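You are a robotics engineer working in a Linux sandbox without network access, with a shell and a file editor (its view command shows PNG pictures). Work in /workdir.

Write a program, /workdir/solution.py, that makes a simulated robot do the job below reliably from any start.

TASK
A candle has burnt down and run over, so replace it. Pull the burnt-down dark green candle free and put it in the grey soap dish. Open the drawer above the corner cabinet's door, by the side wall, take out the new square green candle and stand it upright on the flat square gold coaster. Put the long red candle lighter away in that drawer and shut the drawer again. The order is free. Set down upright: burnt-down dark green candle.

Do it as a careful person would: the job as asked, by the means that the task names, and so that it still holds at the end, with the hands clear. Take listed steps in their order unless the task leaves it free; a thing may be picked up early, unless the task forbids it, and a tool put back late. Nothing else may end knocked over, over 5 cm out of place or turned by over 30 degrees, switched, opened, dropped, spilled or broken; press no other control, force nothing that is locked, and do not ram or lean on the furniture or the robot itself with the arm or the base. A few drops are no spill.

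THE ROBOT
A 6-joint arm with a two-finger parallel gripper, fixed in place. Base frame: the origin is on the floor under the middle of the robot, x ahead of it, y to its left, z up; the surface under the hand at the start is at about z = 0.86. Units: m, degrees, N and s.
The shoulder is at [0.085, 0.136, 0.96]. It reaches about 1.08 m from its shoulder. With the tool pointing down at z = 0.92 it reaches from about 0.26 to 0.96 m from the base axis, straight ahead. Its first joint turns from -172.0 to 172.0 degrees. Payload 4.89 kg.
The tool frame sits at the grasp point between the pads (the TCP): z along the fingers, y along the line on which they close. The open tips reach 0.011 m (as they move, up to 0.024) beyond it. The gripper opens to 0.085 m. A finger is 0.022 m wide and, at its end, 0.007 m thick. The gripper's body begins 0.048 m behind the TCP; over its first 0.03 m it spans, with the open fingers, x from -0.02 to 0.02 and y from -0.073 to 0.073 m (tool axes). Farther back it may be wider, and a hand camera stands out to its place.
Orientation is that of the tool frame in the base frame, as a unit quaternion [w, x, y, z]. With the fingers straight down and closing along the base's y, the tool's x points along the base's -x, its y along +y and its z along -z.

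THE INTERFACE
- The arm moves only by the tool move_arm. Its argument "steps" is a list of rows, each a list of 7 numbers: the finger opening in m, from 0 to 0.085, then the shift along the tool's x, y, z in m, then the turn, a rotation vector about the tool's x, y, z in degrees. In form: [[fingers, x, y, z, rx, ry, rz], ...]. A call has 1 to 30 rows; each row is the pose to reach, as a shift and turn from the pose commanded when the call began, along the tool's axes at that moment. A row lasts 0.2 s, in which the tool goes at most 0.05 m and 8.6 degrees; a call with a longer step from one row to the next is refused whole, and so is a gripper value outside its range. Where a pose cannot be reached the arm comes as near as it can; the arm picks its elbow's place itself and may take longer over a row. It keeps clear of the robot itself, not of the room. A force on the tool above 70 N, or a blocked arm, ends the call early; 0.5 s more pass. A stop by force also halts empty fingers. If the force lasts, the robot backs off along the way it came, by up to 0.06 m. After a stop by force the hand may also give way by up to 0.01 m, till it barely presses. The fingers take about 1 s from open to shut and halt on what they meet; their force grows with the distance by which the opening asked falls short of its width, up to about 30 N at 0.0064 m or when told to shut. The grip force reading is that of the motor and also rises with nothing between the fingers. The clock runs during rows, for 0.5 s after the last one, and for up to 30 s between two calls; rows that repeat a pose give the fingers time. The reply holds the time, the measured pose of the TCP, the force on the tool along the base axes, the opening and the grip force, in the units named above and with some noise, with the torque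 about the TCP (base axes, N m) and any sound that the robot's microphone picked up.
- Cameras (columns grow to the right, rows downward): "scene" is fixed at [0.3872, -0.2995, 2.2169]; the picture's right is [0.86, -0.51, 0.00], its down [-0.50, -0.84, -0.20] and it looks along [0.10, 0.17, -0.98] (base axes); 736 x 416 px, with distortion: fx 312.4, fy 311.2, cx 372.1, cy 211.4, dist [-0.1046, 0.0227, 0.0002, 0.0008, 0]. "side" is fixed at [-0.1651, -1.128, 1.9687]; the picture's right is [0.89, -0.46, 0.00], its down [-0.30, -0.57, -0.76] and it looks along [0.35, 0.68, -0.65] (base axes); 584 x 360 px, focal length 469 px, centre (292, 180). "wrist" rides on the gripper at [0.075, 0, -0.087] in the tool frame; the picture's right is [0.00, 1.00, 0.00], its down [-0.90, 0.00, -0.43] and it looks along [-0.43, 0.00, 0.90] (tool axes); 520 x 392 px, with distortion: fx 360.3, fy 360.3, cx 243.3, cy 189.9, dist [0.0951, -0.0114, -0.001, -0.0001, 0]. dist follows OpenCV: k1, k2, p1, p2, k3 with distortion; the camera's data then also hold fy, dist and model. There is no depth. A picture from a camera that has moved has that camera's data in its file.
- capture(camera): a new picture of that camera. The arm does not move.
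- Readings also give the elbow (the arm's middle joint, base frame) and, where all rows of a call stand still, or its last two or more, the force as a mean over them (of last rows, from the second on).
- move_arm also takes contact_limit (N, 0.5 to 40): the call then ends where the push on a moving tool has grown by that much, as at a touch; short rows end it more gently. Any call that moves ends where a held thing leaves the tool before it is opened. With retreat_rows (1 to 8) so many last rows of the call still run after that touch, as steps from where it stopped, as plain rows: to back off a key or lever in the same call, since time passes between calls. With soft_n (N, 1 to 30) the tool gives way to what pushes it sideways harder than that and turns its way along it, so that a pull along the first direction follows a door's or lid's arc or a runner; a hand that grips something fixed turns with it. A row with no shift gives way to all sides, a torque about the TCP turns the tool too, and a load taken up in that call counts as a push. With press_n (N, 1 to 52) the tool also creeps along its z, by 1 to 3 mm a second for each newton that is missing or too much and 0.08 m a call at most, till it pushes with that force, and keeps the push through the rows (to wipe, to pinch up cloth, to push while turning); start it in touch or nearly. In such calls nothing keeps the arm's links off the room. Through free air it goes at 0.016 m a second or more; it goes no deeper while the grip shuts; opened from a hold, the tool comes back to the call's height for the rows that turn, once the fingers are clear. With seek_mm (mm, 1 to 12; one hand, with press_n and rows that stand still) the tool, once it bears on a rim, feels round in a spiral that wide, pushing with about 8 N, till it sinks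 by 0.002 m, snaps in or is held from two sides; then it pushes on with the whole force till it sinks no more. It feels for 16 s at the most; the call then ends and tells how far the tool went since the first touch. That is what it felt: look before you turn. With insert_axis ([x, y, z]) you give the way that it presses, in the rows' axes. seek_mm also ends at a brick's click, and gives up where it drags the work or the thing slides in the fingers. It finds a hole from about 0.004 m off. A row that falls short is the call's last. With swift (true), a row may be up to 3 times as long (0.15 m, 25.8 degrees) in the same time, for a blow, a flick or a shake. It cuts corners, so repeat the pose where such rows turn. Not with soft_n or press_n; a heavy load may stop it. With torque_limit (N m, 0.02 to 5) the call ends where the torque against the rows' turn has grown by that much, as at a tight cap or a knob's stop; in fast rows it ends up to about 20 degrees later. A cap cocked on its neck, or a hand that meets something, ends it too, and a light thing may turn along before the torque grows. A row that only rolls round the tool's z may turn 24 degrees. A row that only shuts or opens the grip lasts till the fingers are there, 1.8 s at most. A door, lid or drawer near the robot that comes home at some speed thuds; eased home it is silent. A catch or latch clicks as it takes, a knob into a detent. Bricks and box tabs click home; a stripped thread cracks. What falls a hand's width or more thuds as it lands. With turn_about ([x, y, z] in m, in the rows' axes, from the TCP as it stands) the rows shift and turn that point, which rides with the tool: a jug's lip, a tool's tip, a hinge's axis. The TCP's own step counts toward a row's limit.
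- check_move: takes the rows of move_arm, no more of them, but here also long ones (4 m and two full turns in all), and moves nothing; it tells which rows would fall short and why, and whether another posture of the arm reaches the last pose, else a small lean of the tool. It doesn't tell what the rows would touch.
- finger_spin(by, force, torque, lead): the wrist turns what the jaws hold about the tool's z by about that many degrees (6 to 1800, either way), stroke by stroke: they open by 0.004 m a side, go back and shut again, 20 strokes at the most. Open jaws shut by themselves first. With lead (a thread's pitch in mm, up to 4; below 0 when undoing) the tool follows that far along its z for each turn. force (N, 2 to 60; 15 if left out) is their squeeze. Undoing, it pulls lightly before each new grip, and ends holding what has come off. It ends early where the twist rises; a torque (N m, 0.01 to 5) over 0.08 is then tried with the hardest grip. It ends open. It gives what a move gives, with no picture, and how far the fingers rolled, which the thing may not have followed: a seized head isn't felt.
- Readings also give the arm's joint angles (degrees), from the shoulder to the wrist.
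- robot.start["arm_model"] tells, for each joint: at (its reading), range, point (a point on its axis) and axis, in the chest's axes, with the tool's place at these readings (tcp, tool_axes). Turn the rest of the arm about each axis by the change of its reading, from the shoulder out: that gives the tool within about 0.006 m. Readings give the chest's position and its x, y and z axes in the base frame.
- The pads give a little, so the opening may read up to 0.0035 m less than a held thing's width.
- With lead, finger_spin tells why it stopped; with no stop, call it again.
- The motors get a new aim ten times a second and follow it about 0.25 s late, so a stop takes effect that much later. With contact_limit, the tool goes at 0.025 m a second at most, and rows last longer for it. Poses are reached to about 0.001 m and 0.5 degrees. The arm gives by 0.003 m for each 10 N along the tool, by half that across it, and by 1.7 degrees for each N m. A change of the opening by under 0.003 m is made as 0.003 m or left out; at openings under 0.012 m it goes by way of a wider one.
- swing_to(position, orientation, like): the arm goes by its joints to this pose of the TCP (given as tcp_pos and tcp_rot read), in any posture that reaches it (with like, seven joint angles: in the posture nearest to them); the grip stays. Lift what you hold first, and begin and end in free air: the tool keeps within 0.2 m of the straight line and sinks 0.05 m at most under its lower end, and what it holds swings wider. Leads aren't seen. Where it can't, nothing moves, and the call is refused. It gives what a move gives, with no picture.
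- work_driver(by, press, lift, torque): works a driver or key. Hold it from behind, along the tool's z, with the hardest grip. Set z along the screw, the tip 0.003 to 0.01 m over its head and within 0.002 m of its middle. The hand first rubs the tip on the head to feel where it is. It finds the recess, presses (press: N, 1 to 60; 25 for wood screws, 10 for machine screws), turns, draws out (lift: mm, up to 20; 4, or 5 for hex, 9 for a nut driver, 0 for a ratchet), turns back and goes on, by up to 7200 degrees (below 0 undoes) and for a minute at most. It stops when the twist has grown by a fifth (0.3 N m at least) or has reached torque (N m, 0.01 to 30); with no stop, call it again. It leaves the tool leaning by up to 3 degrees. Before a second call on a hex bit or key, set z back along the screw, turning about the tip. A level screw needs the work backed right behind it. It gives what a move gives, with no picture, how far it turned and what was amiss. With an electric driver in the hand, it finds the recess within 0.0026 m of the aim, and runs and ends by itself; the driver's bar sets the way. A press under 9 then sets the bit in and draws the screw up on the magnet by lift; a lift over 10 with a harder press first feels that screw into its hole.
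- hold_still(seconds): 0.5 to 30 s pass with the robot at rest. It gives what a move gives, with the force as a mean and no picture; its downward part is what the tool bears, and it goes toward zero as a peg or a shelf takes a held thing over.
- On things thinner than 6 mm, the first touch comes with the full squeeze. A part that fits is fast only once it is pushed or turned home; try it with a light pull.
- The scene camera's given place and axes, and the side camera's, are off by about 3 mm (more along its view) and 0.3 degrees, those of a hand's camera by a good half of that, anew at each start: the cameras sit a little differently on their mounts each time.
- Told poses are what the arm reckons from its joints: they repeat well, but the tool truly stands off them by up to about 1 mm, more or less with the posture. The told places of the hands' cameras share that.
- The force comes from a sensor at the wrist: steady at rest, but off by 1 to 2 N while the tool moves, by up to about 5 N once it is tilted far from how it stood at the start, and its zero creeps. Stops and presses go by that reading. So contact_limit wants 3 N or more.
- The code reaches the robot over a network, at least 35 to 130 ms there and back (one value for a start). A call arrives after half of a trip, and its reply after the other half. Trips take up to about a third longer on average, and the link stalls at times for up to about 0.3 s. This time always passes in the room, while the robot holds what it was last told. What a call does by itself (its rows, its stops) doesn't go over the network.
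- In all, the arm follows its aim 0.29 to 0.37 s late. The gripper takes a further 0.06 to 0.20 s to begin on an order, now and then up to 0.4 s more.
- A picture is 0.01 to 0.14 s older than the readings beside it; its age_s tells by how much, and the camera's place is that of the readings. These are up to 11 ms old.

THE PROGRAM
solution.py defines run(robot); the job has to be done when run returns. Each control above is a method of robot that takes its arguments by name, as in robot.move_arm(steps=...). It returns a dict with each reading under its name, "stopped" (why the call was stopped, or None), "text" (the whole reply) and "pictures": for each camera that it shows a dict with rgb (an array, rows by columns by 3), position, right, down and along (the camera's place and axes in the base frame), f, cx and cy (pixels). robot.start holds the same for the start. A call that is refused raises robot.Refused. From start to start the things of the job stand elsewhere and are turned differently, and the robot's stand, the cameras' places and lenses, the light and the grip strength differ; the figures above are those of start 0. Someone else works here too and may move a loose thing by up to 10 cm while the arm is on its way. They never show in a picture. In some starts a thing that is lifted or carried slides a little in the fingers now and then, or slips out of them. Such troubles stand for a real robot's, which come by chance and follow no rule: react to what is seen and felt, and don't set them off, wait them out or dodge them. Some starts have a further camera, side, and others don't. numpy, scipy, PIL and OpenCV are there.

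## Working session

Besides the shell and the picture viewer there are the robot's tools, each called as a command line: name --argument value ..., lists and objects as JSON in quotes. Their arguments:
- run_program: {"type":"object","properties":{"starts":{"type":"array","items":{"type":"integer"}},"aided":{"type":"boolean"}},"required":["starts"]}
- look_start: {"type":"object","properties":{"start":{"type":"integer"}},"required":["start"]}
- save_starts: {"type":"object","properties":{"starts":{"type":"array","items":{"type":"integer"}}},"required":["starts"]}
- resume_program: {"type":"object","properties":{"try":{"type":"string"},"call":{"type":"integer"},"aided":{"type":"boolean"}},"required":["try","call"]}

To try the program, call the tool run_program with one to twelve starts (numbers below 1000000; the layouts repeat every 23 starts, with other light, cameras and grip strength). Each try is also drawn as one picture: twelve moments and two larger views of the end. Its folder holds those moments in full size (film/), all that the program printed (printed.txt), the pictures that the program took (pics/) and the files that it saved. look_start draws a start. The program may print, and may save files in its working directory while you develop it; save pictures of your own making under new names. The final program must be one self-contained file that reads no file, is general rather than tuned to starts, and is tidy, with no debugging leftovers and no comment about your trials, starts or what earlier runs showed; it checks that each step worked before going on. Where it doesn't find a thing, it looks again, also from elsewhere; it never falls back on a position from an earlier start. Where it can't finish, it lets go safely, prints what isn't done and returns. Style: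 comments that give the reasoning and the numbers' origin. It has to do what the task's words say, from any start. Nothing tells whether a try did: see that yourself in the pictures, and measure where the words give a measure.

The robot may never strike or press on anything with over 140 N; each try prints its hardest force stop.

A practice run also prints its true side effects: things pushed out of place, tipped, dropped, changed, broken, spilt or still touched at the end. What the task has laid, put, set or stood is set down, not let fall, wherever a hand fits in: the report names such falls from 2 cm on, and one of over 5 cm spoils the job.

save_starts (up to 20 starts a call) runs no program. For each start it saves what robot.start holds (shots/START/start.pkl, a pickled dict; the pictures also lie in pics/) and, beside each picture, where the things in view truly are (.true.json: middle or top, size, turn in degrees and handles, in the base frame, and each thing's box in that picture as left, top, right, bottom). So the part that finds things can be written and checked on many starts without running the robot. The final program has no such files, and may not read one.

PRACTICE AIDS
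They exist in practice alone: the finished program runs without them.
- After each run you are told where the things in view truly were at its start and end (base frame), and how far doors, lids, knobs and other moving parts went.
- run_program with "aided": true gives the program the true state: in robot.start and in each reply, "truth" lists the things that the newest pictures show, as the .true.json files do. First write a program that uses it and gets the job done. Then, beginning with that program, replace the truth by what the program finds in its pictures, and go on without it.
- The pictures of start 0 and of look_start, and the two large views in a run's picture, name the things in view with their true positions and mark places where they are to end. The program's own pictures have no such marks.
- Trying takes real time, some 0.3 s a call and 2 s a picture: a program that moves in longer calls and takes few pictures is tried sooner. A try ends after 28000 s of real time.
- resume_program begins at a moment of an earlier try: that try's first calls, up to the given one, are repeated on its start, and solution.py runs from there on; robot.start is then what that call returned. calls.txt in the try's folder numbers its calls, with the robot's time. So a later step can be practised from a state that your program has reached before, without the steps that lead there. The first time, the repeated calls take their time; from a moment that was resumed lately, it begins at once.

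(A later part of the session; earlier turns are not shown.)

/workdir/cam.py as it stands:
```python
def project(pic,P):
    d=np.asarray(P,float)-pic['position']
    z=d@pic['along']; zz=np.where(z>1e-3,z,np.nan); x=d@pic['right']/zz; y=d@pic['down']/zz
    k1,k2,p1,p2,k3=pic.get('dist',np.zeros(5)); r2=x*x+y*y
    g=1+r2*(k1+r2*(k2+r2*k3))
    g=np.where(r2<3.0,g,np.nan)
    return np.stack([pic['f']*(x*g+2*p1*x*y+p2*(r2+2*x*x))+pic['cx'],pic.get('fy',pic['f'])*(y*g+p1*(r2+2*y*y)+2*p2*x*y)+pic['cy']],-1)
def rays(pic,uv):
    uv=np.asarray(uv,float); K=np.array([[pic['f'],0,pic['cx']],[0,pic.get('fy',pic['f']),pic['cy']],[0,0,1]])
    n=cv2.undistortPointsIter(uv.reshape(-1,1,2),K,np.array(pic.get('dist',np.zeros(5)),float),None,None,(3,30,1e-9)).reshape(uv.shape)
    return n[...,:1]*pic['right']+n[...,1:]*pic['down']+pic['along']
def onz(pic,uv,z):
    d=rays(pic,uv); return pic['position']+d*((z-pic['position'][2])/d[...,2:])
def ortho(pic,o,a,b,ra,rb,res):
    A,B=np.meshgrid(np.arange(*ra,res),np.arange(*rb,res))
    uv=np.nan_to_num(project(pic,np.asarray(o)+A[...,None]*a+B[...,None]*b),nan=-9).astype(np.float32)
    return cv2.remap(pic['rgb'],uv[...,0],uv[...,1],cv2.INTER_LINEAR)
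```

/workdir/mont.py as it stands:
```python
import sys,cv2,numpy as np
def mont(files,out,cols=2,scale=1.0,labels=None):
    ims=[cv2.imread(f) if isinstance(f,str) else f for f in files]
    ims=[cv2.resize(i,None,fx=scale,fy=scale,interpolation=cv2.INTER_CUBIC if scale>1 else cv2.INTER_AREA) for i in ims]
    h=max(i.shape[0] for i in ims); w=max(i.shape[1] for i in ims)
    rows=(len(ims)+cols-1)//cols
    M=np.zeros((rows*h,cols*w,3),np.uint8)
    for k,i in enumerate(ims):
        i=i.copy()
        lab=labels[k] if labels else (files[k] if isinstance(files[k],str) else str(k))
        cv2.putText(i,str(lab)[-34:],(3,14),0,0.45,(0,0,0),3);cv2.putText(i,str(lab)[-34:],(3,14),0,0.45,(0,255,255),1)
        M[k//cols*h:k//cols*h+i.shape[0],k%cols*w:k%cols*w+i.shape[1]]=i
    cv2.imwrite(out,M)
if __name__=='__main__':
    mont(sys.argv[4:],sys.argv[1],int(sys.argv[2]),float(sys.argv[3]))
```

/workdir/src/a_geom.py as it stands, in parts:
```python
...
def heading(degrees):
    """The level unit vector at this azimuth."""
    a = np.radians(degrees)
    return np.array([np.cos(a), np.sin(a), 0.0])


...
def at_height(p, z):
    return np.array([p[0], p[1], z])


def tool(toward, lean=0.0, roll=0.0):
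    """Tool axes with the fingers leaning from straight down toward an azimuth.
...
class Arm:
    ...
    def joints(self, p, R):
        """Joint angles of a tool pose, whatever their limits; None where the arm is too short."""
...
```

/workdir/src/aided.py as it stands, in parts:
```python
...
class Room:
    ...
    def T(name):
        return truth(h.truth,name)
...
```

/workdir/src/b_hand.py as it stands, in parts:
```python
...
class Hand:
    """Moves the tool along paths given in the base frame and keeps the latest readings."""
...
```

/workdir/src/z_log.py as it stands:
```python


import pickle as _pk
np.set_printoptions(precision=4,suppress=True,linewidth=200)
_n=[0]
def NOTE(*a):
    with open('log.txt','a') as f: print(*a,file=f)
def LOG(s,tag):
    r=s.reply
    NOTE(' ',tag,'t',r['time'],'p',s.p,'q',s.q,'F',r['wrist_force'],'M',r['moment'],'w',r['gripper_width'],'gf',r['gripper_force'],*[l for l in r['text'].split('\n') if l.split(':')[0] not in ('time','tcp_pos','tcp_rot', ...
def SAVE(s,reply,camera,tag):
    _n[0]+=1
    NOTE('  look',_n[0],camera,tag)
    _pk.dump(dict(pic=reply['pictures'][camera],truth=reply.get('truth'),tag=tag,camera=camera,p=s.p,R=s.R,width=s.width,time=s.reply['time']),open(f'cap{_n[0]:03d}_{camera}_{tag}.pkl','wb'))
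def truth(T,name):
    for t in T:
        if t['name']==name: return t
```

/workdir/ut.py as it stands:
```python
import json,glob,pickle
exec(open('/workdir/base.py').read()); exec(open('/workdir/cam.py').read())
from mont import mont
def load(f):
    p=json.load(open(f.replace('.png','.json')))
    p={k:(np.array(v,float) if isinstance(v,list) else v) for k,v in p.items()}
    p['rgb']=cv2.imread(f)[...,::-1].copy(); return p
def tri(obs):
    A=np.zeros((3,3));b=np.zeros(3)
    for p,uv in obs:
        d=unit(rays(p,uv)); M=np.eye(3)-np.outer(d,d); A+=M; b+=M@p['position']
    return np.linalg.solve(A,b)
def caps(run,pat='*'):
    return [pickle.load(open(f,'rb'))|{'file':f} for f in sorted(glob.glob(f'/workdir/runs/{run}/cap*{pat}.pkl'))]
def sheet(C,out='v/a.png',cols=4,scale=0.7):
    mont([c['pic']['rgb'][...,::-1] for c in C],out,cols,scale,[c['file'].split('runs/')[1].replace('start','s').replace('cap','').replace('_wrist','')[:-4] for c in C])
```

run_program --starts '[7,14,11,6,15,3,30,37]' --aided true

```text
start 7: the program ran to its end; ended at 21 s after 12 calls; force stops 0; side effects: stub is still touched; picture: runs/017_start7/film.png
truly, at the start (base frame, m): burnt-down candle middle [0.938, 0.271, 0.894], turned -81.0 degrees; soap dish middle [0.587, 0.026, 0.872], turned 44.0 degrees; corner cabinet drawer middle [0.817, 0.032, 0.737], slid to 0.0 (shut 0.0, open 0.615); candle coaster middle [0.938, 0.273, 0.861], turned -81.0 degrees; candle lighter middle [0.338, 0.256, 0.87], turned 37.0 degrees; small dish middle [0.707, 0.149, 0.875], turned -45.0 degrees; plastic scraper middle [0.586, 0.254, 0.867], turned -41.0 degrees; soap pump middle [0.755, 0.301, 1.003], slid to -0.0 (shut 0.0, open 0.009); bath oil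 cap middle [0.799, 0.247, 0.975], turned -80.0 degrees; mouthwash cap middle [0.732, 0.35, 0.97], turned -85.0 degrees; hand soap bottle middle [0.757, 0.301, 0.924], turned -72.0 degrees; bath oil bottle middle [0.799, 0.247, 0.919], turned -80.0 degrees; mouthwash bottle middle [0.732, 0.35, 0.918], turned -85.0 degrees
truly, at the end (base frame, m): burnt-down candle middle [0.938, 0.271, 0.931], turned -81.0 degrees; soap dish middle [0.587, 0.026, 0.872], turned 44.0 degrees; corner cabinet drawer middle [0.817, 0.032, 0.737], slid to 0.0 (shut 0.0, open 0.615); candle coaster middle [0.938, 0.273, 0.861], turned -81.0 degrees; candle lighter middle [0.338, 0.256, 0.87], turned 37.0 degrees; wax drip middle [0.925, 0.309, 0.861], turned -81.0 degrees; wax slab middle [0.953, 0.214, 0.865], turned -81.0 degrees; wax run middle [1.018, 0.274, 0.862], turned -81.0 degrees; bath oil bottle middle [0.799, 0.247, 0.919], turned -80.0 degrees; face wash tube middle [0.849, 0.385, 0.935], turned 164.0 degrees; tube cap middle [0.849, 0.385, 0.87], turned 164.0 degrees; hand soap bottle middle [0.757, 0.301, 0.924], turned -72.0 degrees; toothbrush middle [0.864, 0.442, 0.959], turned -157.0 degrees; toothbrush middle [0.876, 0.454, 0.95], turned -175.0 degrees; toothbrush holder middle [0.859, 0.462, 0.904], turned -45.0 degrees; mouthwash bottle middle [0.732, 0.35, 0.918], turned -85.0 degrees
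truly, parts that move: corner cabinet drawer slides from 0 (shut) to 615 (open) mm: 0 at the start, 0 to 0 on the way, 0 at the end; soap pump slides from 0 (shut) to 9 (open) mm: -0 at the start, -0 to -0 on the way, -0 at the end
RES skew 6.0 lean 10 False dz 0.5 w0 61.9 gf 24.0 [0.1 0.8 1.3] 0/-3/61.9 0/-7/61.9 0/-12/61.9 8/-0/61.9 | w 0.0619 tilt 1 z 0.931

start 14: the program ran to its end; ended at 30 s after 18 calls; force stops 0; side effects: stub is still touched; picture: runs/017_start14/film.png
truly, at the start (base frame, m): burnt-down candle middle [0.938, 0.271, 0.894], turned -81.0 degrees; soap dish middle [0.506, 0.033, 0.872], turned 25.0 degrees; corner cabinet drawer middle [0.817, 0.032, 0.737], slid to 0.0 (shut 0.0, open 0.615); candle coaster middle [0.938, 0.273, 0.861], turned -81.0 degrees; candle lighter middle [0.342, 0.304, 0.87], turned -84.0 degrees; vanity light switch middle [0.661, -0.519, 1.175], turned to 25.0 degrees (shut -25.0, open 25.0)
truly, at the end (base frame, m): burnt-down candle middle [0.94, 0.27, 0.929], turned -81.0 degrees; soap dish middle [0.506, 0.033, 0.872], turned 25.0 degrees; corner cabinet drawer middle [0.817, 0.032, 0.737], slid to 0.0 (shut 0.0, open 0.615); candle coaster middle [0.938, 0.273, 0.861], turned -81.0 degrees; candle lighter middle [0.342, 0.304, 0.87], turned -84.0 degrees; wax lump middle [0.897, 0.234, 0.862], turned -81.0 degrees; wax drip middle [0.925, 0.309, 0.861], turned -81.0 degrees; wax slab middle [0.953, 0.214, 0.865], turned -81.0 degrees; wax run middle [1.018, 0.274, 0.862], turned -81.0 degrees; bath oil bottle middle [0.799, 0.247, 0.919], turned -80.0 degrees; bath oil cap middle [0.799, 0.247, 0.975], turned -80.0 degrees; face wash tube middle [0.849, 0.385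, 0.935], turned 164.0 degrees; tube cap middle [0.849, 0.385, 0.87], turned 164.0 degrees; hand soap bottle middle [0.757, 0.301, 0.924], turned -72.0 degrees; soap pump middle [0.755, 0.301, 1.003], slid to -0.0 (shut 0.0, open 0.009); travel toothbrush middle [0.869, 0.446, 0.926], turned -84.0 degrees
truly, parts that move: corner cabinet drawer slides from 0 (shut) to 615 (open) mm: 0 at the start, 0 to 0 on the way, 0 at the end; vanity light switch turns from -25 (shut) to 25 (open) degrees: 25 at the start, 25 to 25 on the way, 25 at the end; soap pump slides from 0 (shut) to 9 (open) mm: -0 at the start, -0 to -0 on the way, -0 at the end
RES skew 6.0 lean 10 False dz 0.5 w0 61.9 gf 27.8 [ 2.4 -2.7  2.2] 0/-1/61.9 0/-4/61.9 0/-7/61.9 0/-10/61.9 0/-13/61.9 0/-16/61.9 0/-19/61.5 3/-18/61.5 4/-19/61.5 19/-0/56.8 | w 0.0568 tilt 0 z 0.929

start 11: the program ran to its end; ended at 27 s after 15 calls; force stops 0; side effects: stub is still touched; picture: runs/017_start11/film.png
truly, at the start (base frame, m): burnt-down candle middle [0.973, 0.306, 0.894], turned -81.0 degrees; soap dish middle [0.404, 0.305, 0.872], turned 132.0 degrees; corner cabinet drawer middle [0.852, 0.067, 0.737], slid to 0.0 (shut 0.0, open 0.615); candle coaster middle [0.973, 0.308, 0.861], turned -81.0 degrees; candle lighter middle [0.256, 0.457, 0.87], turned 109.0 degrees; lighter safety slide middle [0.279, 0.391, 0.882], slid to 0.0 (shut 0.0, open 0.01); lighter button middle [0.263, 0.439, 0.884], slid to -0.0 (shut 0.0, open 0.005); candle snuffer middle [0.44, 0.568, 0.877], turned 133.0 degrees; candle lid middle [0.615, 0.509, 0.923], turned -45.0 degrees; plastic scraper middle [0.622, 0.289, 0.867], turned -41.0 degrees; jar candle middle [0.615, 0.509,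 0.893], turned -45.0 degrees; tealight holder middle [0.541, 0.59, 0.873], turned -45.0 degrees; top vanity drawer middle [0.474, 0.446, 0.742], slid to 0.0 (shut 0.0, open 0.615); spray bottle trigger middle [0.512, 0.739, 1.085], turned to -0.0 degrees (shut 0.0, open 20.0); mouthwash cap middle [0.767, 0.386, 0.97], turned -85.0 degrees; spray bottle middle [0.53, 0.707, 0.995], turned -60.0 degrees
truly, at the end (base frame, m): burnt-down candle middle [0.973, 0.304, 0.937], turned -82.0 degrees; soap dish middle [0.404, 0.305, 0.872], turned 132.0 degrees; corner cabinet drawer middle [0.852, 0.067, 0.737], slid to 0.0 (shut 0.0, open 0.615); candle coaster middle [0.973, 0.308, 0.861], turned -81.0 degrees; candle lighter middle [0.256, 0.457, 0.87], turned 109.0 degrees; wax slab middle [0.988, 0.249, 0.865], turned -81.0 degrees; wax run middle [1.053, 0.309, 0.862], turned -81.0 degrees; bath oil bottle middle [0.834, 0.282, 0.919], turned -80.0 degrees; bath oil cap middle [0.834, 0.282, 0.975], turned -80.0 degrees; face wash tube middle [0.885, 0.42, 0.935], turned 164.0 degrees; tube cap middle [0.885, 0.42, 0.87], turned 164.0 degrees; hand soap bottle middle [0.793, 0.336, 0.924], turned -72.0 degrees; soap pump middle [0.791, 0.336, 1.003], slid to -0.0 (shut 0.0, open 0.009); travel toothbrush middle [0.905, 0.481, 0.926], turned -84.0 degrees; toothbrush middle [0.9, 0.477, 0.959], turned -157.0 degrees; toothbrush middle [0.912, 0.489, 0.95], turned -175.0 degrees
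truly, parts that move: corner cabinet drawer slides from 0 (shut) to 615 (open) mm: 0 at the start, 0 to 0 on the way, 0 at the end; lighter safety slide slides from 0 (shut) to 10 (open) mm: 0 at the start, 0 to 0 on the way, 0 at the end; lighter button slides from 0 (shut) to 5 (open) mm: -0 at the start, -0 to -0 on the way, -0 at the end; top vanity drawer slides from 0 (shut) to 615 (open) mm: 0 at the start, 0 to 0 on the way, 0 at the end; spray bottle trigger turns from 0 (shut) to 20 (open) degrees: -0 at the start, -0 to -0 on the way, -0 at the end; soap pump slides from 0 (shut) to 9 (open) mm: -0 at the start, -0 to -0 on the way, -0 at the end
RES skew -5.0 lean 10 False dz 0.6 w0 61.2 gf 31.3 [1.2 4.1 2.6] 0/-1/61.2 0/-3/61.2 0/-7/61.2 0/-9/61.2 1/-12/61.2 1/-16/60.9 14/-0/60.9 | w 0.0609 tilt 2 z 0.937

start 6: the program ran to its end; ended at 28 s after 15 calls; force stops 0; side effects: stub is still touched; picture: runs/017_start6/film.png
truly, at the start (base frame, m): burnt-down candle middle [1.009, 0.412, 0.894], turned -81.0 degrees; soap dish middle [0.421, 0.416, 0.872], turned 18.0 degrees; corner cabinet drawer middle [0.887, 0.173, 0.737], slid to 0.0 (shut 0.0, open 0.615); candle coaster middle [1.008, 0.414, 0.861], turned -81.0 degrees; candle lighter middle [0.37, 0.513, 0.87], turned -139.0 degrees; plastic scraper middle [0.657, 0.395, 0.867], turned -41.0 degrees; lighter button middle [0.385, 0.526, 0.884], slid to -0.0 (shut 0.0, open 0.005); lighter safety slide middle [0.422, 0.559, 0.882], slid to 0.0 (shut 0.0, open 0.01); soap pump middle [0.826, 0.442, 1.003], slid to -0.0 (shut 0.0, open 0.009); mouthwash cap middle [0.802, 0.492, 0.97], turned -85.0 degrees; candle lid middle [0.651, 0.615, 0.923], turned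 -45.0 degrees; small dish middle [0.778, 0.29, 0.875], turned -45.0 degrees; jar candle middle [0.651, 0.615, 0.893], turned -45.0 degrees; bath oil cap middle [0.869, 0.388, 0.975], turned -80.0 degrees; mouthwash bottle middle [0.802, 0.492, 0.918], turned -85.0 degrees; hand soap bottle middle [0.828, 0.443, 0.924], turned -72.0 degrees
truly, at the end (base frame, m): burnt-down candle middle [1.009, 0.411, 0.937], turned -81.0 degrees; soap dish middle [0.421, 0.416, 0.872], turned 18.0 degrees; corner cabinet drawer middle [0.887, 0.173, 0.737], slid to 0.0 (shut 0.0, open 0.615); candle lighter middle [0.37, 0.513, 0.87], turned -139.0 degrees; wax slab middle [1.023, 0.355, 0.865], turned -81.0 degrees; bath oil bottle middle [0.869, 0.388, 0.919], turned -80.0 degrees; wax run middle [1.089, 0.415, 0.862], turned -81.0 degrees; face wash tube middle [0.92, 0.526, 0.935], turned 164.0 degrees; tube cap middle [0.92, 0.526, 0.87], turned 164.0 degrees; hand soap bottle middle [0.828, 0.443, 0.924], turned -72.0 degrees; soap pump middle [0.826, 0.442, 1.003], slid to -0.0 (shut 0.0, open 0.009); travel toothbrush middle [0.94, 0.587, 0.926], turned -84.0 degrees; toothbrush middle [0.935, 0.583, 0.959], turned -157.0 degrees; toothbrush middle [0.947, 0.595, 0.95], turned -175.0 degrees; mouthwash bottle middle [0.802, 0.492, 0.918], turned -85.0 degrees; mouthwash cap middle [0.802, 0.492, 0.97], turned -85.0 degrees
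truly, parts that move: corner cabinet drawer slides from 0 (shut) to 615 (open) mm: 0 at the start, 0 to 0 on the way, 0 at the end; lighter button slides from 0 (shut) to 5 (open) mm: -0 at the start, -0 to -0 on the way, -0 at the end; lighter safety slide slides from 0 (shut) to 10 (open) mm: 0 at the start, 0 to 0 on the way, 0 at the end; soap pump slides from 0 (shut) to 9 (open) mm: -0 at the start, -0 to -0 on the way, -0 at the end
RES skew 0.0 lean 28 False dz 0.8 w0 60.3 gf 31.3 [-2.   0.6 -0.6] 0/-2/60.3 0/-5/60.3 0/-8/60.3 0/-10/60.3 0/-14/60.3 0/-16/60.0 14/-1/60.0 | w 0.06 tilt 2 z 0.937

start 15: the program ran to its end; ended at 27 s after 15 calls; force stops 0; side effects: stub is still touched; picture: runs/017_start15/film.png
truly, at the start (base frame, m): burnt-down candle middle [1.009, 0.412, 0.894], turned -81.0 degrees; soap dish middle [0.566, 0.248, 0.872], turned 59.0 degrees; corner cabinet drawer middle [0.887, 0.173, 0.737], slid to 0.0 (shut 0.0, open 0.615); candle coaster middle [1.008, 0.414, 0.861], turned -81.0 degrees; candle lighter middle [0.359, 0.463, 0.87], turned -97.0 degrees; vanity light switch middle [0.732, -0.378, 1.175], turned to 25.0 degrees (shut -25.0, open 25.0)
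truly, at the end (base frame, m): burnt-down candle middle [1.009, 0.41, 0.937], turned -81.0 degrees; soap dish middle [0.566, 0.248, 0.872], turned 59.0 degrees; corner cabinet drawer middle [0.887, 0.173, 0.737], slid to 0.0 (shut 0.0, open 0.615); candle coaster middle [1.008, 0.414, 0.861], turned -81.0 degrees; candle lighter middle [0.359, 0.463, 0.87], turned -97.0 degrees; wax lump middle [0.968, 0.375, 0.862], turned -81.0 degrees; wax slab middle [1.023, 0.355, 0.865], turned -81.0 degrees; bath oil bottle middle [0.869, 0.388, 0.919], turned -80.0 degrees; wax run middle [1.089, 0.415, 0.862], turned -81.0 degrees; bath oil cap middle [0.869, 0.388, 0.975], turned -80.0 degrees; face wash tube middle [0.92, 0.526, 0.935], turned 164.0 degrees; tube cap middle [0.92, 0.526, 0.87], turned 164.0 degrees; hand soap bottle middle [0.828, 0.443, 0.924], turned -72.0 degrees; soap pump middle [0.826, 0.442, 1.003], slid to -0.0 (shut 0.0, open 0.009); travel toothbrush middle [0.94, 0.587, 0.926], turned -84.0 degrees; toothbrush middle [0.935, 0.583, 0.959], turned -157.0 degrees
truly, parts that move: corner cabinet drawer slides from 0 (shut) to 615 (open) mm: 0 at the start, 0 to 0 on the way, 0 at the end; vanity light switch turns from -25 (shut) to 25 (open) degrees: 25 at the start, 25 to 25 on the way, 25 at the end; soap pump slides from 0 (shut) to 9 (open) mm: -0 at the start, -0 to -0 on the way, -0 at the end; hair dryer switch slides from 0 (shut) to 28 (open) mm: 0 at the start, 0 to 0 on the way, 0 at the end
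RES skew 0.0 lean 28 False dz 1.9 w0 59.9 gf 37.6 [-0.5  3.   1.5] 0/-1/59.9 0/-4/59.9 0/-7/59.9 0/-10/59.9 0/-13/59.9 0/-15/59.9 13/-1/59.9 | w 0.0599 tilt 2 z 0.937

start 3: the program ran to its end; ended at 23 s after 12 calls; force stops 0; side effects: stub is still touched; picture: runs/017_start3/film.png
truly, at the start (base frame, m): burnt-down candle middle [1.009, 0.412, 0.894], turned -81.0 degrees; soap dish middle [0.578, 0.303, 0.872], turned -87.0 degrees; corner cabinet drawer middle [0.887, 0.173, 0.737], slid to 0.0 (shut 0.0, open 0.615); candle coaster middle [1.008, 0.414, 0.861], turned -81.0 degrees; candle lighter middle [0.282, 0.52, 0.87], turned -157.0 degrees; vanity light switch middle [0.732, -0.378, 1.175], turned to 25.0 degrees (shut -25.0, open 25.0)
truly, at the end (base frame, m): burnt-down candle middle [1.01, 0.411, 0.931], turned -81.0 degrees; soap dish middle [0.578, 0.303, 0.872], turned -87.0 degrees; corner cabinet drawer middle [0.887, 0.173, 0.737], slid to 0.0 (shut 0.0, open 0.615); candle coaster middle [1.008, 0.414, 0.861], turned -81.0 degrees; candle lighter middle [0.282, 0.52, 0.87], turned -157.0 degrees; wax lump middle [0.968, 0.375, 0.862], turned -81.0 degrees; wax slab middle [1.023, 0.355, 0.865], turned -81.0 degrees; wax run middle [1.089, 0.415, 0.862], turned -81.0 degrees; bath oil bottle middle [0.869, 0.388, 0.919], turned -80.0 degrees; bath oil cap middle [0.869, 0.388, 0.975], turned -80.0 degrees; face wash tube middle [0.92, 0.526, 0.935], turned 164.0 degrees; tube cap middle [0.92, 0.526, 0.87], turned 164.0 degrees; hand soap bottle middle [0.828, 0.443, 0.924], turned -72.0 degrees; soap pump middle [0.826, 0.442, 1.003], slid to -0.0 (shut 0.0, open 0.009); travel toothbrush middle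 [0.94, 0.587, 0.926], turned -84.0 degrees; toothbrush middle [0.935, 0.583, 0.959], turned -157.0 degrees
truly, parts that move: corner cabinet drawer slides from 0 (shut) to 615 (open) mm: 0 at the start, 0 to 0 on the way, 0 at the end; vanity light switch turns from -25 (shut) to 25 (open) degrees: 25 at the start, 25 to 25 on the way, 25 at the end; soap pump slides from 0 (shut) to 9 (open) mm: -0 at the start, -0 to -0 on the way, -0 at the end
RES skew 0.0 lean 28 False dz 0.2 w0 59.9 gf 27.4 [-0.3 -0.5 -0.8] 0/-3/59.9 0/-8/59.9 0/-14/59.9 8/-1/59.6 | w 0.0596 tilt 1 z 0.931

start 30: the program ran to its end; ended at 23 s after 13 calls; force stops 0; side effects: stub is still touched; picture: runs/017_start30/film.png
truly, at the start (base frame, m): burnt-down candle middle [0.938, 0.271, 0.894], turned -81.0 degrees; soap dish middle [0.587, 0.026, 0.872], turned 44.0 degrees; corner cabinet drawer middle [0.817, 0.032, 0.737], slid to 0.0 (shut 0.0, open 0.615); candle coaster middle [0.938, 0.273, 0.861], turned -81.0 degrees; candle lighter middle [0.338, 0.256, 0.87], turned 37.0 degrees; vanity light switch middle [0.661, -0.519, 1.175], turned to 25.0 degrees (shut -25.0, open 25.0); small dish middle [0.707, 0.149, 0.875], turned -45.0 degrees
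truly, at the end (base frame, m): burnt-down candle middle [0.937, 0.27, 0.933], turned -81.0 degrees; soap dish middle [0.587, 0.026, 0.872], turned 44.0 degrees; corner cabinet drawer middle [0.817, 0.032, 0.737], slid to 0.0 (shut 0.0, open 0.615); candle coaster middle [0.938, 0.273, 0.861], turned -81.0 degrees; candle lighter middle [0.338, 0.256, 0.87], turned 37.0 degrees; wax drip middle [0.925, 0.309, 0.861], turned -81.0 degrees; wax slab middle [0.953, 0.214, 0.865], turned -81.0 degrees; wax run middle [1.018, 0.274, 0.862], turned -81.0 degrees; bath oil bottle middle [0.799, 0.247, 0.919], turned -80.0 degrees; face wash tube middle [0.849, 0.385, 0.935], turned 164.0 degrees; tube cap middle [0.849, 0.385, 0.87], turned 164.0 degrees; hand soap bottle middle [0.757, 0.301, 0.924], turned -72.0 degrees; travel toothbrush middle [0.869, 0.446, 0.926], turned -84.0 degrees; toothbrush middle [0.864, 0.442, 0.959], turned -157.0 degrees; toothbrush middle [0.876, 0.454, 0.95], turned -175.0 degrees; mouthwash bottle middle [0.732, 0.35, 0.918], turned -85.0 degrees
truly, parts that move: corner cabinet drawer slides from 0 (shut) to 615 (open) mm: 0 at the start, 0 to 0 on the way, 0 at the end; vanity light switch turns from -25 (shut) to 25 (open) degrees: 25 at the start, 25 to 25 on the way, 25 at the end; soap pump slides from 0 (shut) to 9 (open) mm: -0 at the start, -0 to -0 on the way, -0 at the end
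RES skew 6.0 lean 10 False dz 0.7 w0 62.1 gf 40.8 [ 0.5 -0.9  3. ] 0/-2/62.1 0/-7/62.1 0/-13/62.1 1/-18/62.1 9/0/62.1 | w 0.0621 tilt 1 z 0.933

start 37: the program ran to its end; ended at 25 s after 14 calls; force stops 0; side effects: stub is still touched; picture: runs/017_start37/film.png
truly, at the start (base frame, m): burnt-down candle middle [0.938, 0.271, 0.894], turned -81.0 degrees; soap dish middle [0.506, 0.033, 0.872], turned 25.0 degrees; corner cabinet drawer middle [0.817, 0.032, 0.737], slid to 0.0 (shut 0.0, open 0.615); candle coaster middle [0.938, 0.273, 0.861], turned -81.0 degrees; candle lighter middle [0.342, 0.304, 0.87], turned -84.0 degrees; vanity light switch middle [0.661, -0.519, 1.175], turned to 25.0 degrees (shut -25.0, open 25.0)
truly, at the end (base frame, m): burnt-down candle middle [0.938, 0.27, 0.935], turned -81.0 degrees; soap dish middle [0.506, 0.033, 0.872], turned 25.0 degrees; corner cabinet drawer middle [0.817, 0.032, 0.737], slid to 0.0 (shut 0.0, open 0.615); candle coaster middle [0.938, 0.273, 0.861], turned -81.0 degrees; candle lighter middle [0.342, 0.304, 0.87], turned -84.0 degrees; wax drip middle [0.925, 0.309, 0.861], turned -81.0 degrees; wax slab middle [0.953, 0.214, 0.865], turned -81.0 degrees; wax run middle [1.018, 0.274, 0.862], turned -81.0 degrees; bath oil bottle middle [0.799, 0.247, 0.919], turned -80.0 degrees; bath oil cap middle [0.799, 0.247, 0.975], turned -80.0 degrees; face wash tube middle [0.849, 0.385, 0.935], turned 164.0 degrees; tube cap middle [0.849, 0.385, 0.87], turned 164.0 degrees; hand soap bottle middle [0.757, 0.301, 0.924], turned -72.0 degrees; soap pump middle [0.755, 0.301, 1.003], slid to -0.0 (shut 0.0, open 0.009); travel toothbrush middle [0.869, 0.446,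 0.926], turned -84.0 degrees; toothbrush middle [0.864, 0.442, 0.959], turned -157.0 degrees
truly, parts that move: corner cabinet drawer slides from 0 (shut) to 615 (open) mm: 0 at the start, 0 to 0 on the way, 0 at the end; vanity light switch turns from -25 (shut) to 25 (open) degrees: 25 at the start, 25 to 25 on the way, 25 at the end; soap pump slides from 0 (shut) to 9 (open) mm: -0 at the start, -0 to -0 on the way, -0 at the end
RES skew 6.0 lean 10 False dz 0.3 w0 62.0 gf 20.8 [-0.9  3.7  0.4] 0/-3/62.0 0/-6/62.0 0/-8/62.0 0/-11/62.0 0/-14/62.0 12/-1/62.0 | w 0.062 tilt 1 z 0.935
```

```bash
cd /workdir && cat > src/exp.py <<'E'
def run(robot):
    import re
    h=Hand(robot); arm=h.arm; print(h.q)
    for q1 in range(-110,111,20):
      for z in (1.08,0.9):
        q0=h.q.copy(); P=[]
        def at(q1,r,z):
            p=at_height(arm.foot+r*heading(q1)+arm.offset*heading(q1+90),z); return p,tool(q1)
        for a in np.linspace(q0[0],q1,6): P.append(at(a,0.6,1.1))
        rs=np.arange(0.56,0.15,-0.02)
        for r in rs: P.append(at(q1,r,z))
        rows=[[0.085,*map(float,h.R.T@(p-h.p)),*map(float,Rotation.from_matrix(h.R.T@R).as_rotvec(degrees=True))] for p,R in P]
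        try: t=robot.check_move(steps=rows)
        except Exception as e: print(q1,e); continue
        m=re.search(r'row (\d+): ([^;]*)',t['text'])
        if m:
            k=int(m[1])-1; print(q1,z,'row',k,'r',rs[k-6] if k>=6 else None,arm.joints(*P[k]).round(0),m[2])
        else: print(q1,z,t['text'][:150])
    print({k:v for k,v in t.items() if k!='pictures'})
E
cat src/a_geom.py src/b_hand.py src/z_log.py src/exp.py > solution.py
```

```text
(no output)
```

run_program --starts '[19]' --aided true

```text
start 19: the program ran to its end; ended at 2 s after 24 calls; force stops 0; side effects: none; picture: runs/018_start19/film.png
truly, at the start (base frame, m): burnt-down candle middle [0.572, 0.855, 0.894], turned -36.0 degrees; soap dish middle [0.234, 0.388, 0.872], turned 71.0 degrees; corner cabinet drawer middle [0.655, 0.6, 0.737], slid to 0.0 (shut 0.0, open 0.615); candle coaster middle [0.571, 0.856, 0.861], turned -36.0 degrees; candle lighter middle [-0.024, 0.451, 0.87], turned 166.0 degrees; plastic scraper middle [0.335, 0.594, 0.867], turned 4.0 degrees; small dish middle [0.495, 0.605, 0.875], turned 0.0 degrees; soap pump middle [0.422, 0.747, 1.003], slid to -0.0 (shut 0.0, open 0.009)
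truly, at the end (base frame, m): burnt-down candle middle [0.572, 0.855, 0.894], turned -36.0 degrees; soap dish middle [0.234, 0.388, 0.872], turned 71.0 degrees; corner cabinet drawer middle [0.655, 0.6, 0.737], slid to 0.0 (shut 0.0, open 0.615); candle coaster middle [0.571, 0.856, 0.861], turned -36.0 degrees; candle lighter middle [-0.024, 0.451, 0.87], turned 166.0 degrees; plastic scraper middle [0.335, 0.594, 0.867], turned 4.0 degrees; small dish middle [0.495, 0.605, 0.875], turned 0.0 degrees; soap pump middle [0.422, 0.747, 1.003], slid to -0.0 (shut 0.0, open 0.009)
truly, parts that move: corner cabinet drawer slides from 0 (shut) to 615 (open) mm: 0 at the start, 0 to 0 on the way, 0 at the end; soap pump slides from 0 (shut) to 9 (open) mm: -0 at the start, -0 to -0 on the way, -0 at the end
ody
50 1.08 row 16 r 0.3599999999999999 [ 50. -18. 114.  96.  90.  -0.] the arm would meet the robot's body
50 0.9 row 20 r 0.2799999999999998 [ 50. -20. 144. 124.  90.  -0.] the arm would meet the robot's body
70 1.08 row 16 r 0.3599999999999999 [ 70. -18. 114.  96.  90.  -0.] the arm would meet the robot's body
70 0.9 row 20 r 0.2799999999999998 [ 70. -20. 144. 124.  90.  -0.] the arm would meet the robot's body
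90 1.08 row 14 r 0.3999999999999999 [ 90. -12. 110.  98.  90.   0.] the arm would meet the robot's body
90 0.9 row 18 r 0.31999999999999984 [ 90. -13. 139. 126.  90.   0.] the arm would meet the robot's body
110 1.08 row 11 r 0.45999999999999996 [110.  -4. 103.  99.  90.   0.] the arm would meet the robot's body
110 0.9 row 15 r 0.3799999999999999 [110.  -4. 132. 128.  90.   0.] the arm would meet the robot's body
{'stopped': None, 'text': "would fall short: row 16, 17, 18, 19, 20, 21, 22, 23, 24, 25, 26, 27 (row 16: the arm would meet the robot's body; short by 0.014 m and 0.0 degrees; no clear posture reaches the last pose from here)", 'would fall short': "row 16, 17, 18, 19, 20, 21, 22, 23, 24, 25, 26, 27 (row 16: the arm would meet the robot's body; short by 0.014 m and 0.0 degrees; no clear posture reaches the last pose from here)", 'truth': [{'name': 'burnt-down candle', 'centre': [0.572, 0.855, 0.894], 'size': [0.063, 0.06, 0.064], 'yaw': -36.0, 'tilt': 0, 'foot_top_z': [0.862, 0.926]}, {'name': 'soap dish', 'centre': [0.234, 0.388, 0.872], 'size': [0.125, 0.09, 0.024], 'yaw': 71.0, 'tilt': 0, 'foot_top_z': [0.86, 0.884]}, {'name': 'corner cabinet drawer', 'centre': [0.655, 0.6, 0.737], 'handles': [[0.655, 0.288, 0.756]], 'moves': 'slides', 'axis': [0.0, -1.0, 0.0], 'now': 0.0, 'shut_open': [0.0, 0.615]}, {'name': 'candle coaster', 'centre': [0.571, 0.856, 0.861], 'size': [0.064, 0.064, 0.002], 'yaw': -36.0, 'tilt': 0, 'foot_top_z': [0.86, 0.862]}, {'name': 'candle lighter', 'centre': [-0.024, 0.451, 0.87], 'size': [0.223, 0.028, 0.02], 'yaw': 166.0, 'tilt': 0, 'foot_top_z': [0.86, 0.88]}, {'name': 'plastic scraper', 'centre': [0.335, 0.594, 0.867], 'size': [0.14, 0.05, 0.014], 'yaw': 4.0, 'tilt': 0, 'foot_top_z': [0.86, 0.874]}, {'name': 'small dish', 'centre': [0.495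, 0.605, 0.875], 'size': [0.085, 0.083, 0.03], 'yaw': 0.0, 'tilt': 0, 'foot_top_z': [0.86, 0.89]}, {'name': 'soap pump', 'centre': [0.422, 0.747, 1.003], 'handles': [[0.422, 0.748, 1.01]], 'moves': 'slides', 'axis': [0.0, 0.0, -1.0], 'now': -0.0, 'shut_open': [0.0, 0.009]}]}
```

```bash
cd /workdir && cut -c1-130 runs/018_start19/printed.txt | head -26; python3 - <<'E'
import pickle,numpy as np
for i in range(23):
    s=pickle.load(open(f'shots/{i}/start.pkl','rb')); print(i,s['tcp_pos'],s['joint angles'], list(s['pictures']))
E
```

```text
[25.6 -4.1 96.3 92.2 90.  25.6]
-110 1.08 row 14 r 0.3999999999999999 [-110.  -12.  110.   98.   90.   -0.] the arm would meet the robot's body
-110 0.9 row 6 r 0.56 [-110.   19.  106.  124.   90.   -0.] the arm would meet the robot's body
-90 1.08 every row is in reach
-90 0.9 row 26 r 0.1599999999999997 [-90. -49. 153. 105.  90.  -0.] the arm would meet the robot's body
-70 1.08 every row is in reach
-70 0.9 row 26 r 0.1599999999999997 [-70. -49. 153. 105.  90.   0.] the arm would meet the robot's body
-50 1.08 every row is in reach
-50 0.9 row 26 r 0.1599999999999997 [-50. -49. 153. 105.  90.   0.] the arm would meet the robot's body
-30 1.08 every row is in reach
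-30 0.9 row 26 r 0.1599999999999997 [-30. -49. 153. 105.  90.   0.] the arm would meet the robot's body
-10 1.08 every row is in reach
-10 0.9 row 26 r 0.1599999999999997 [-10. -49. 153. 105.  90.  -0.] the arm would meet the robot's body
10 1.08 every row is in reach
10 0.9 row 26 r 0.1599999999999997 [ 10. -49. 153. 105.  90.   0.] the arm would meet the robot's body
30 1.08 row 21 r 0.2599999999999998 [ 30. -33. 122.  89.  90.  -0.] the arm would meet the robot's body
30 0.9 row 23 r 0.21999999999999975 [ 30. -33. 149. 117.  90.  -0.] the arm would meet the robot's body
50 1.08 row 16 r 0.3599999999999999 [ 50. -18. 114.  96.  90.  -0.] the arm would meet the robot's body
50 0.9 row 20 r 0.2799999999999998 [ 50. -20. 144. 124.  90.  -0.] the arm would meet the robot's body
70 1.08 row 16 r 0.3599999999999999 [ 70. -18. 114.  96.  90.  -0.] the arm would meet the robot's body
70 0.9 row 20 r 0.2799999999999998 [ 70. -20. 144. 124.  90.  -0.] the arm would meet the robot's body
90 1.08 row 14 r 0.3999999999999999 [ 90. -12. 110.  98.  90.   0.] the arm would meet the robot's body
90 0.9 row 18 r 0.31999999999999984 [ 90. -13. 139. 126.  90.   0.] the arm would meet the robot's body
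110 1.08 row 11 r 0.45999999999999996 [110.  -4. 103.  99.  90.   0.] the arm would meet the robot's body
110 0.9 row 15 r 0.3799999999999999 [110.  -4. 132. 128.  90.   0.] the arm would meet the robot's body
{'stopped': None, 'text': "would fall short: row 16, 17, 18, 19, 20, 21, 22, 23, 24, 25, 26, 27 (row 16: the arm would meet the ro
0 [0.568, 0.0413, 1.1057] [-10.6, 0.1, 0.0, 95.3, 95.6, 90.0, -10.6] ['scene', 'wrist', 'side']
1 [0.5185, -0.0839, 1.1927] [-27.1, -5.7, 0.0, 88.0, 82.4, 90.0, -27.1] ['scene', 'wrist', 'side']
2 [0.5003, 0.2802, 1.1185] [17.6, 1.7, 0.0, 91.8, 93.6, 90.0, 17.5] ['scene', 'wrist', 'side']
3 [0.5245, -0.1975, 1.1268] [-38.5, -0.6, 0.0, 93.0, 92.2, 89.9, -38.4] ['scene', 'wrist', 'side']
4 [0.4985, -0.3197, 1.1152] [-50.4, 4.7, 0.0, 89.1, 93.8, 90.0, -50.5] ['scene', 'wrist', 'side']
5 [0.4603, -0.3194, 1.1569] [-53.8, 0.4, 0.0, 87.6, 87.9, 90.0, -53.7] ['scene', 'wrist', 'side']
6 [0.518, 0.3516, 1.1258] [24.1, 9.4, 0.0, 82.2, 91.7, 90.0, 24.1] ['scene', 'wrist', 'side']
7 [0.5191, 0.0683, 1.1328] [-8.4, -6.5, 0.0, 97.5, 91.1, 89.9, -8.4] ['scene', 'wrist', 'side']
8 [0.4819, -0.0648, 1.2108] [-27.0, -10.7, 0.0, 89.7, 78.9, 90.0, -27.1] ['scene', 'wrist', 'side']
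9 [0.0781, 0.4711, 1.1553] [71.3, -5.3, 0.0, 93.2, 87.9, 90.0, 71.3] ['scene', 'wrist', 'side']
10 [0.4587, -0.2122, 1.1097] [-45.3, -8.0, 0.0, 102.3, 94.2, 90.1, -45.3] ['scene', 'wrist', 'side']
11 [0.3711, 0.343, 1.1287] [31.0, -6.5, 0.0, 98.2, 91.6, 90.0, 31.1] ['scene', 'wrist', 'side']
12 [0.5335, 0.0849, 1.1774] [-6.1, -3.8, 0.0, 88.6, 84.8, 90.0, -6.1] ['scene', 'wrist', 'side']
13 [0.5436, -0.1375, 1.1959] [-31.4, -0.6, 0.0, 82.8, 82.3, 90.0, -31.4] ['scene', 'wrist', 'side']
14 [0.4464, -0.3386, 1.1717] [-56.4, 0.7, 0.0, 85.0, 85.7, 90.0, -56.3] ['scene', 'wrist', 'side']
15 [0.56, 0.0334, 1.205] [-11.7, -0.6, 0.0, 81.5, 80.9, 90.0, -11.8] ['scene', 'wrist', 'side']
16 [0.4483, 0.3855, 1.166] [30.6, 5.3, 0.0, 81.1, 86.4, 90.0, 30.7] ['scene', 'wrist', 'side']
17 [0.5607, 0.0344, 1.1084] [-11.6, -1.0, 0.0, 96.0, 95.0, 89.9, -11.5] ['scene', 'wrist', 'side']
18 [0.3003, -0.3898, 1.1737] [-75.4, -7.1, 0.0, 92.2, 85.1, 90.0, -75.3] ['scene', 'wrist', 'side']
19 [0.4176, 0.3203, 1.1269] [25.6, -4.1, 0.0, 96.3, 92.2, 90.0, 25.6] ['scene', 'wrist', 'side']
20 [0.5556, -0.248, 1.1269] [-40.5, 6.2, 0.0, 85.8, 92.0, 90.2, -40.5] ['scene', 'wrist', 'side']
21 [0.5487, 0.1137, 1.1436] [-2.4, -1.2, 0.0, 91.1, 90.0, 90.0, -2.4] ['scene', 'wrist', 'side']
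22 [0.4801, 0.0924, 1.1858] [-5.8, -10.9, 0.0, 93.5, 82.7, 90.0, -5.8] ['scene', 'wrist', 'side']
```

```bash
cd /workdir && cat >> ut.py <<'E'
UP=np.array([0,0,1.]); 
def heading(d): return np.array([np.cos(np.radians(d)),np.sin(np.radians(d)),0])
def tr(T,name):
    for t in T or []:
        if t['name']==name: return t
RUNS={int(r.split('start')[1]):r.split('/')[-1] for r in sorted(glob.glob('/workdir/runs/01[01]_*'))}
def things(i):
    T={}
    for f in glob.glob(f'/workdir/shots/{i}/pics/*.true.json'):
        for t in json.load(open(f))['things']: T[t['name']]=t
    return T
def frame(i):
    t=things(i%23)['burnt-down candle']; az=t['yaw']+126
    o=np.array(t['centre'])+0.0834*heading(az-90)-0.5671*heading(az); o[2]=0
    return o,heading(az-90),heading(az)
E
python3 - <<'E'
exec(open('ut.py').read())
C=[caps(RUNS[i],'park')[0] for i in range(12)]
mont([cv2.resize(c['pic']['rgb'][...,::-1],None,fx=480/c['pic']['rgb'].shape[1],fy=480/c['pic']['rgb'].shape[1],interpolation=cv2.INTER_AREA) for c in C],'v/a.png',3,1,[f"{i} {c['pic']['rgb'].shape}" for i,c in enumerate(C)])
E
```

```text
(no output)
```

View /workdir/v/a.png

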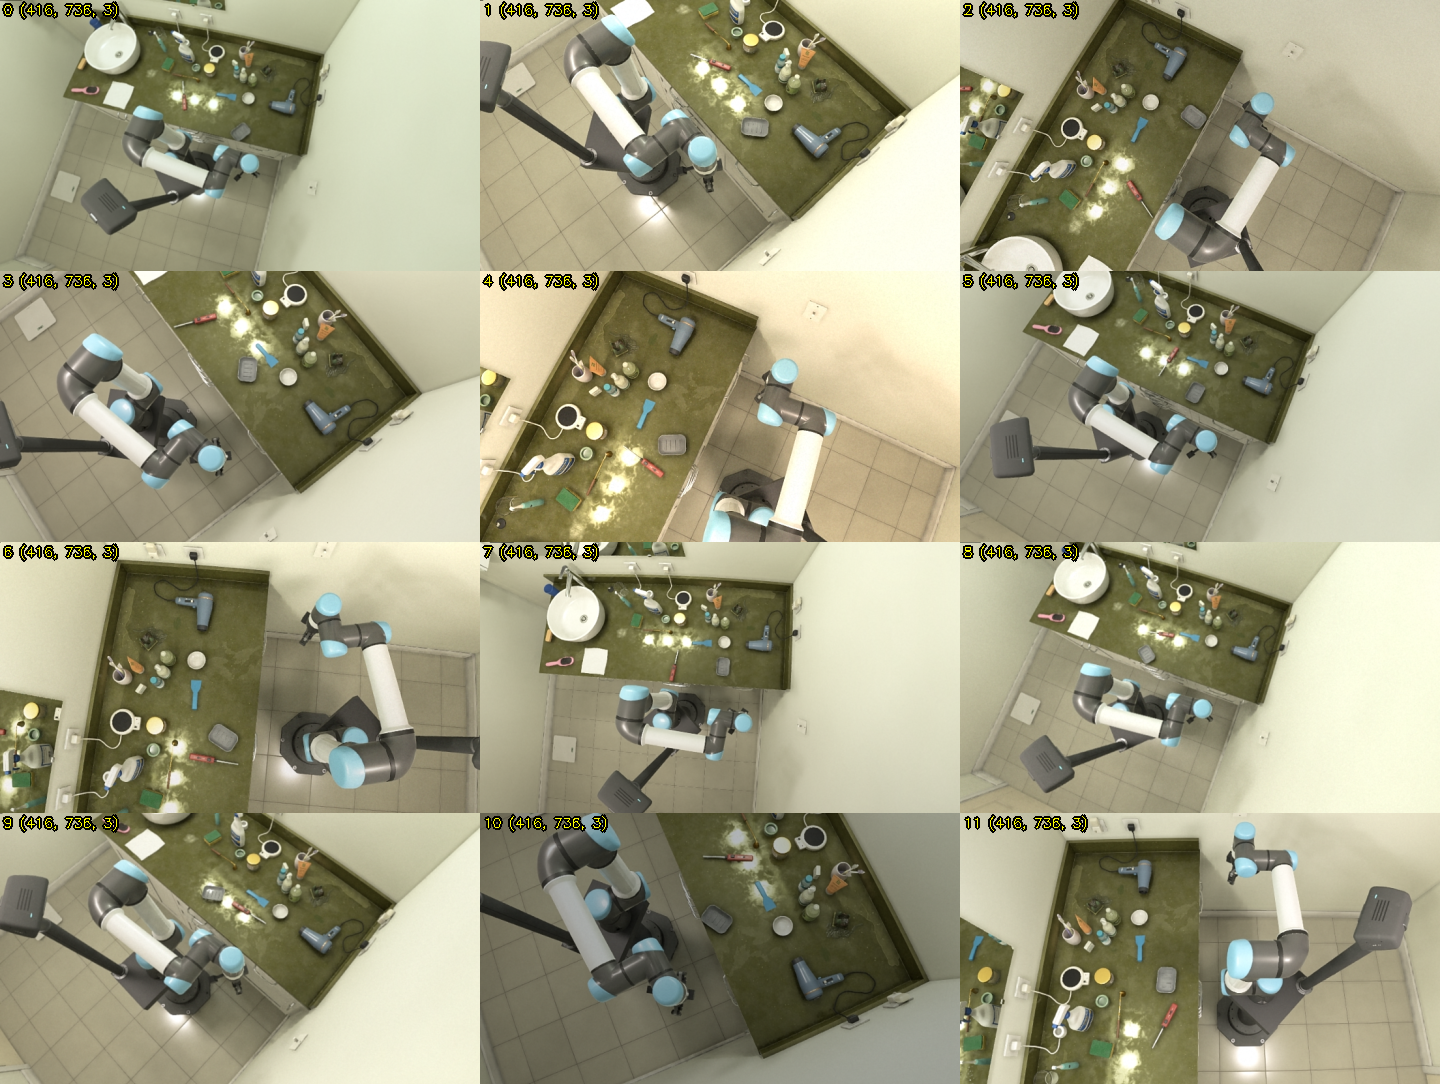

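```bash
cd /workdir && python3 - <<'E'
exec(open('ut.py').read())
C=[]
for i in (1,5,8,9,10):
    l=caps(RUNS[i],'_lighter'); C+=[l[0],l[1],l[2],caps(RUNS[i],'lighterheld')[1],caps(RUNS[i],'wrist_lighterput')[0]]
sheet(C,cols=5,scale=0.55)
E
```

```text
(no output)
```

View /workdir/v/a.png

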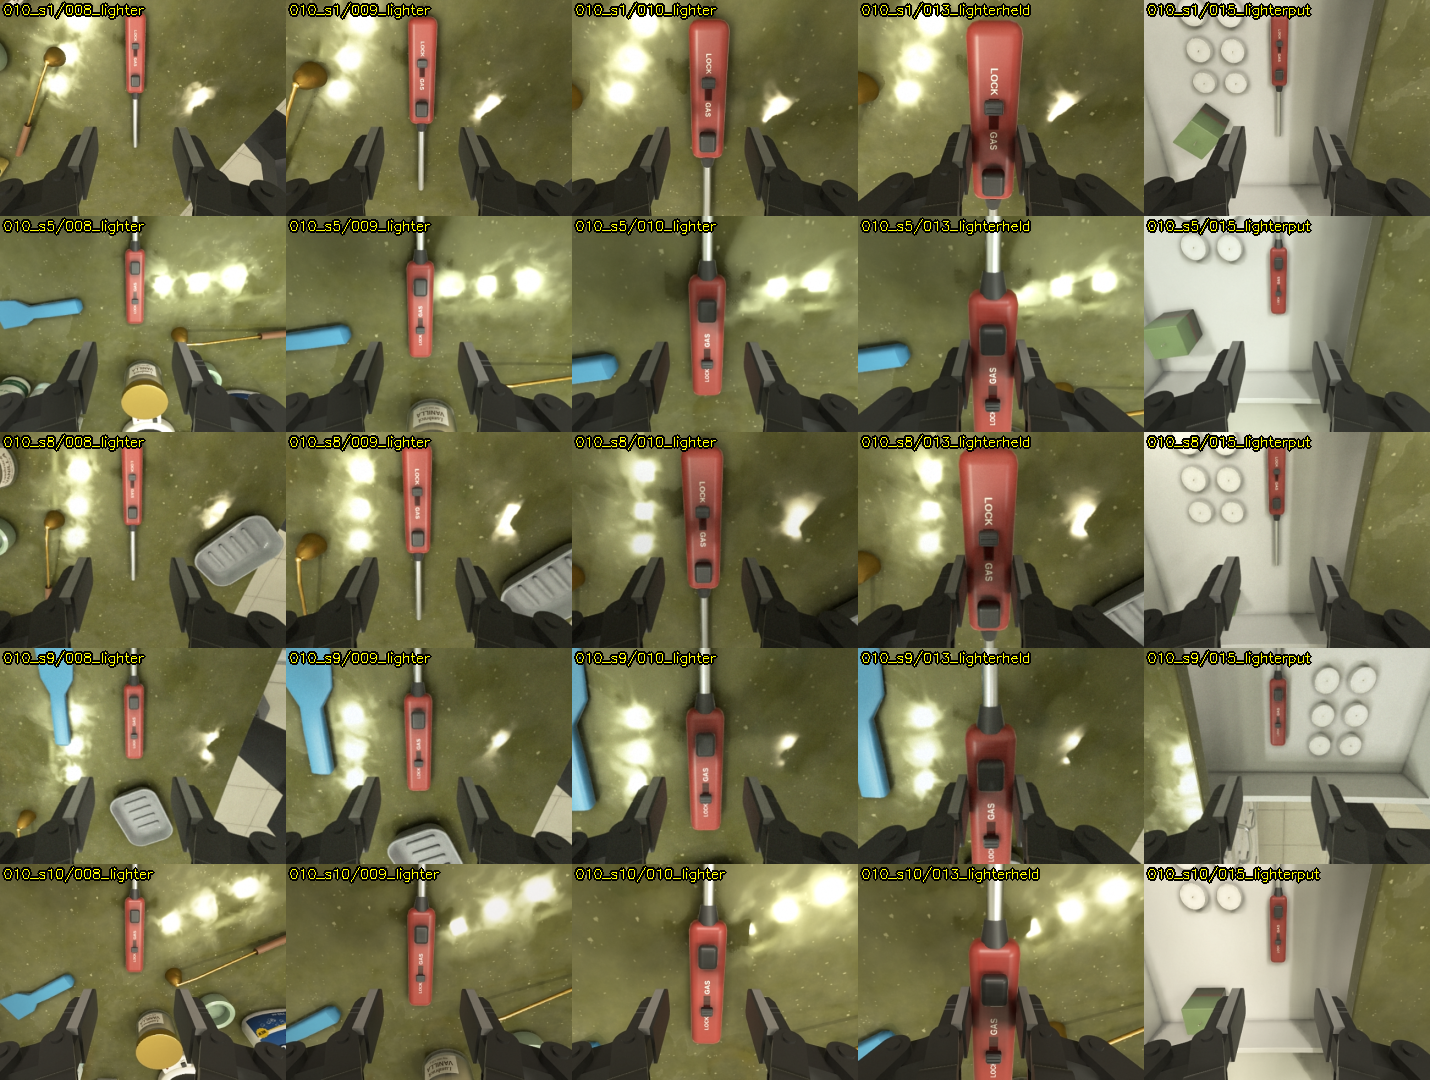

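```bash
cd /workdir && python3 - <<'E'
exec(open('ut.py').read())
C=[]
for i in (1,6,9,10,12):
    R=RUNS[i]; d=caps(R,'_dish'); n=caps(R,'_new')
    C+=[d[0],d[2],caps(R,'wrist_stubput')[0],caps(R,'coaster')[0],caps(R,'drawer1')[0],n[1],caps(R,'newheld')[2],caps(R,'wrist_newput')[1]]
sheet(C,cols=8,scale=0.42)
E
```

```text
(no output)
```

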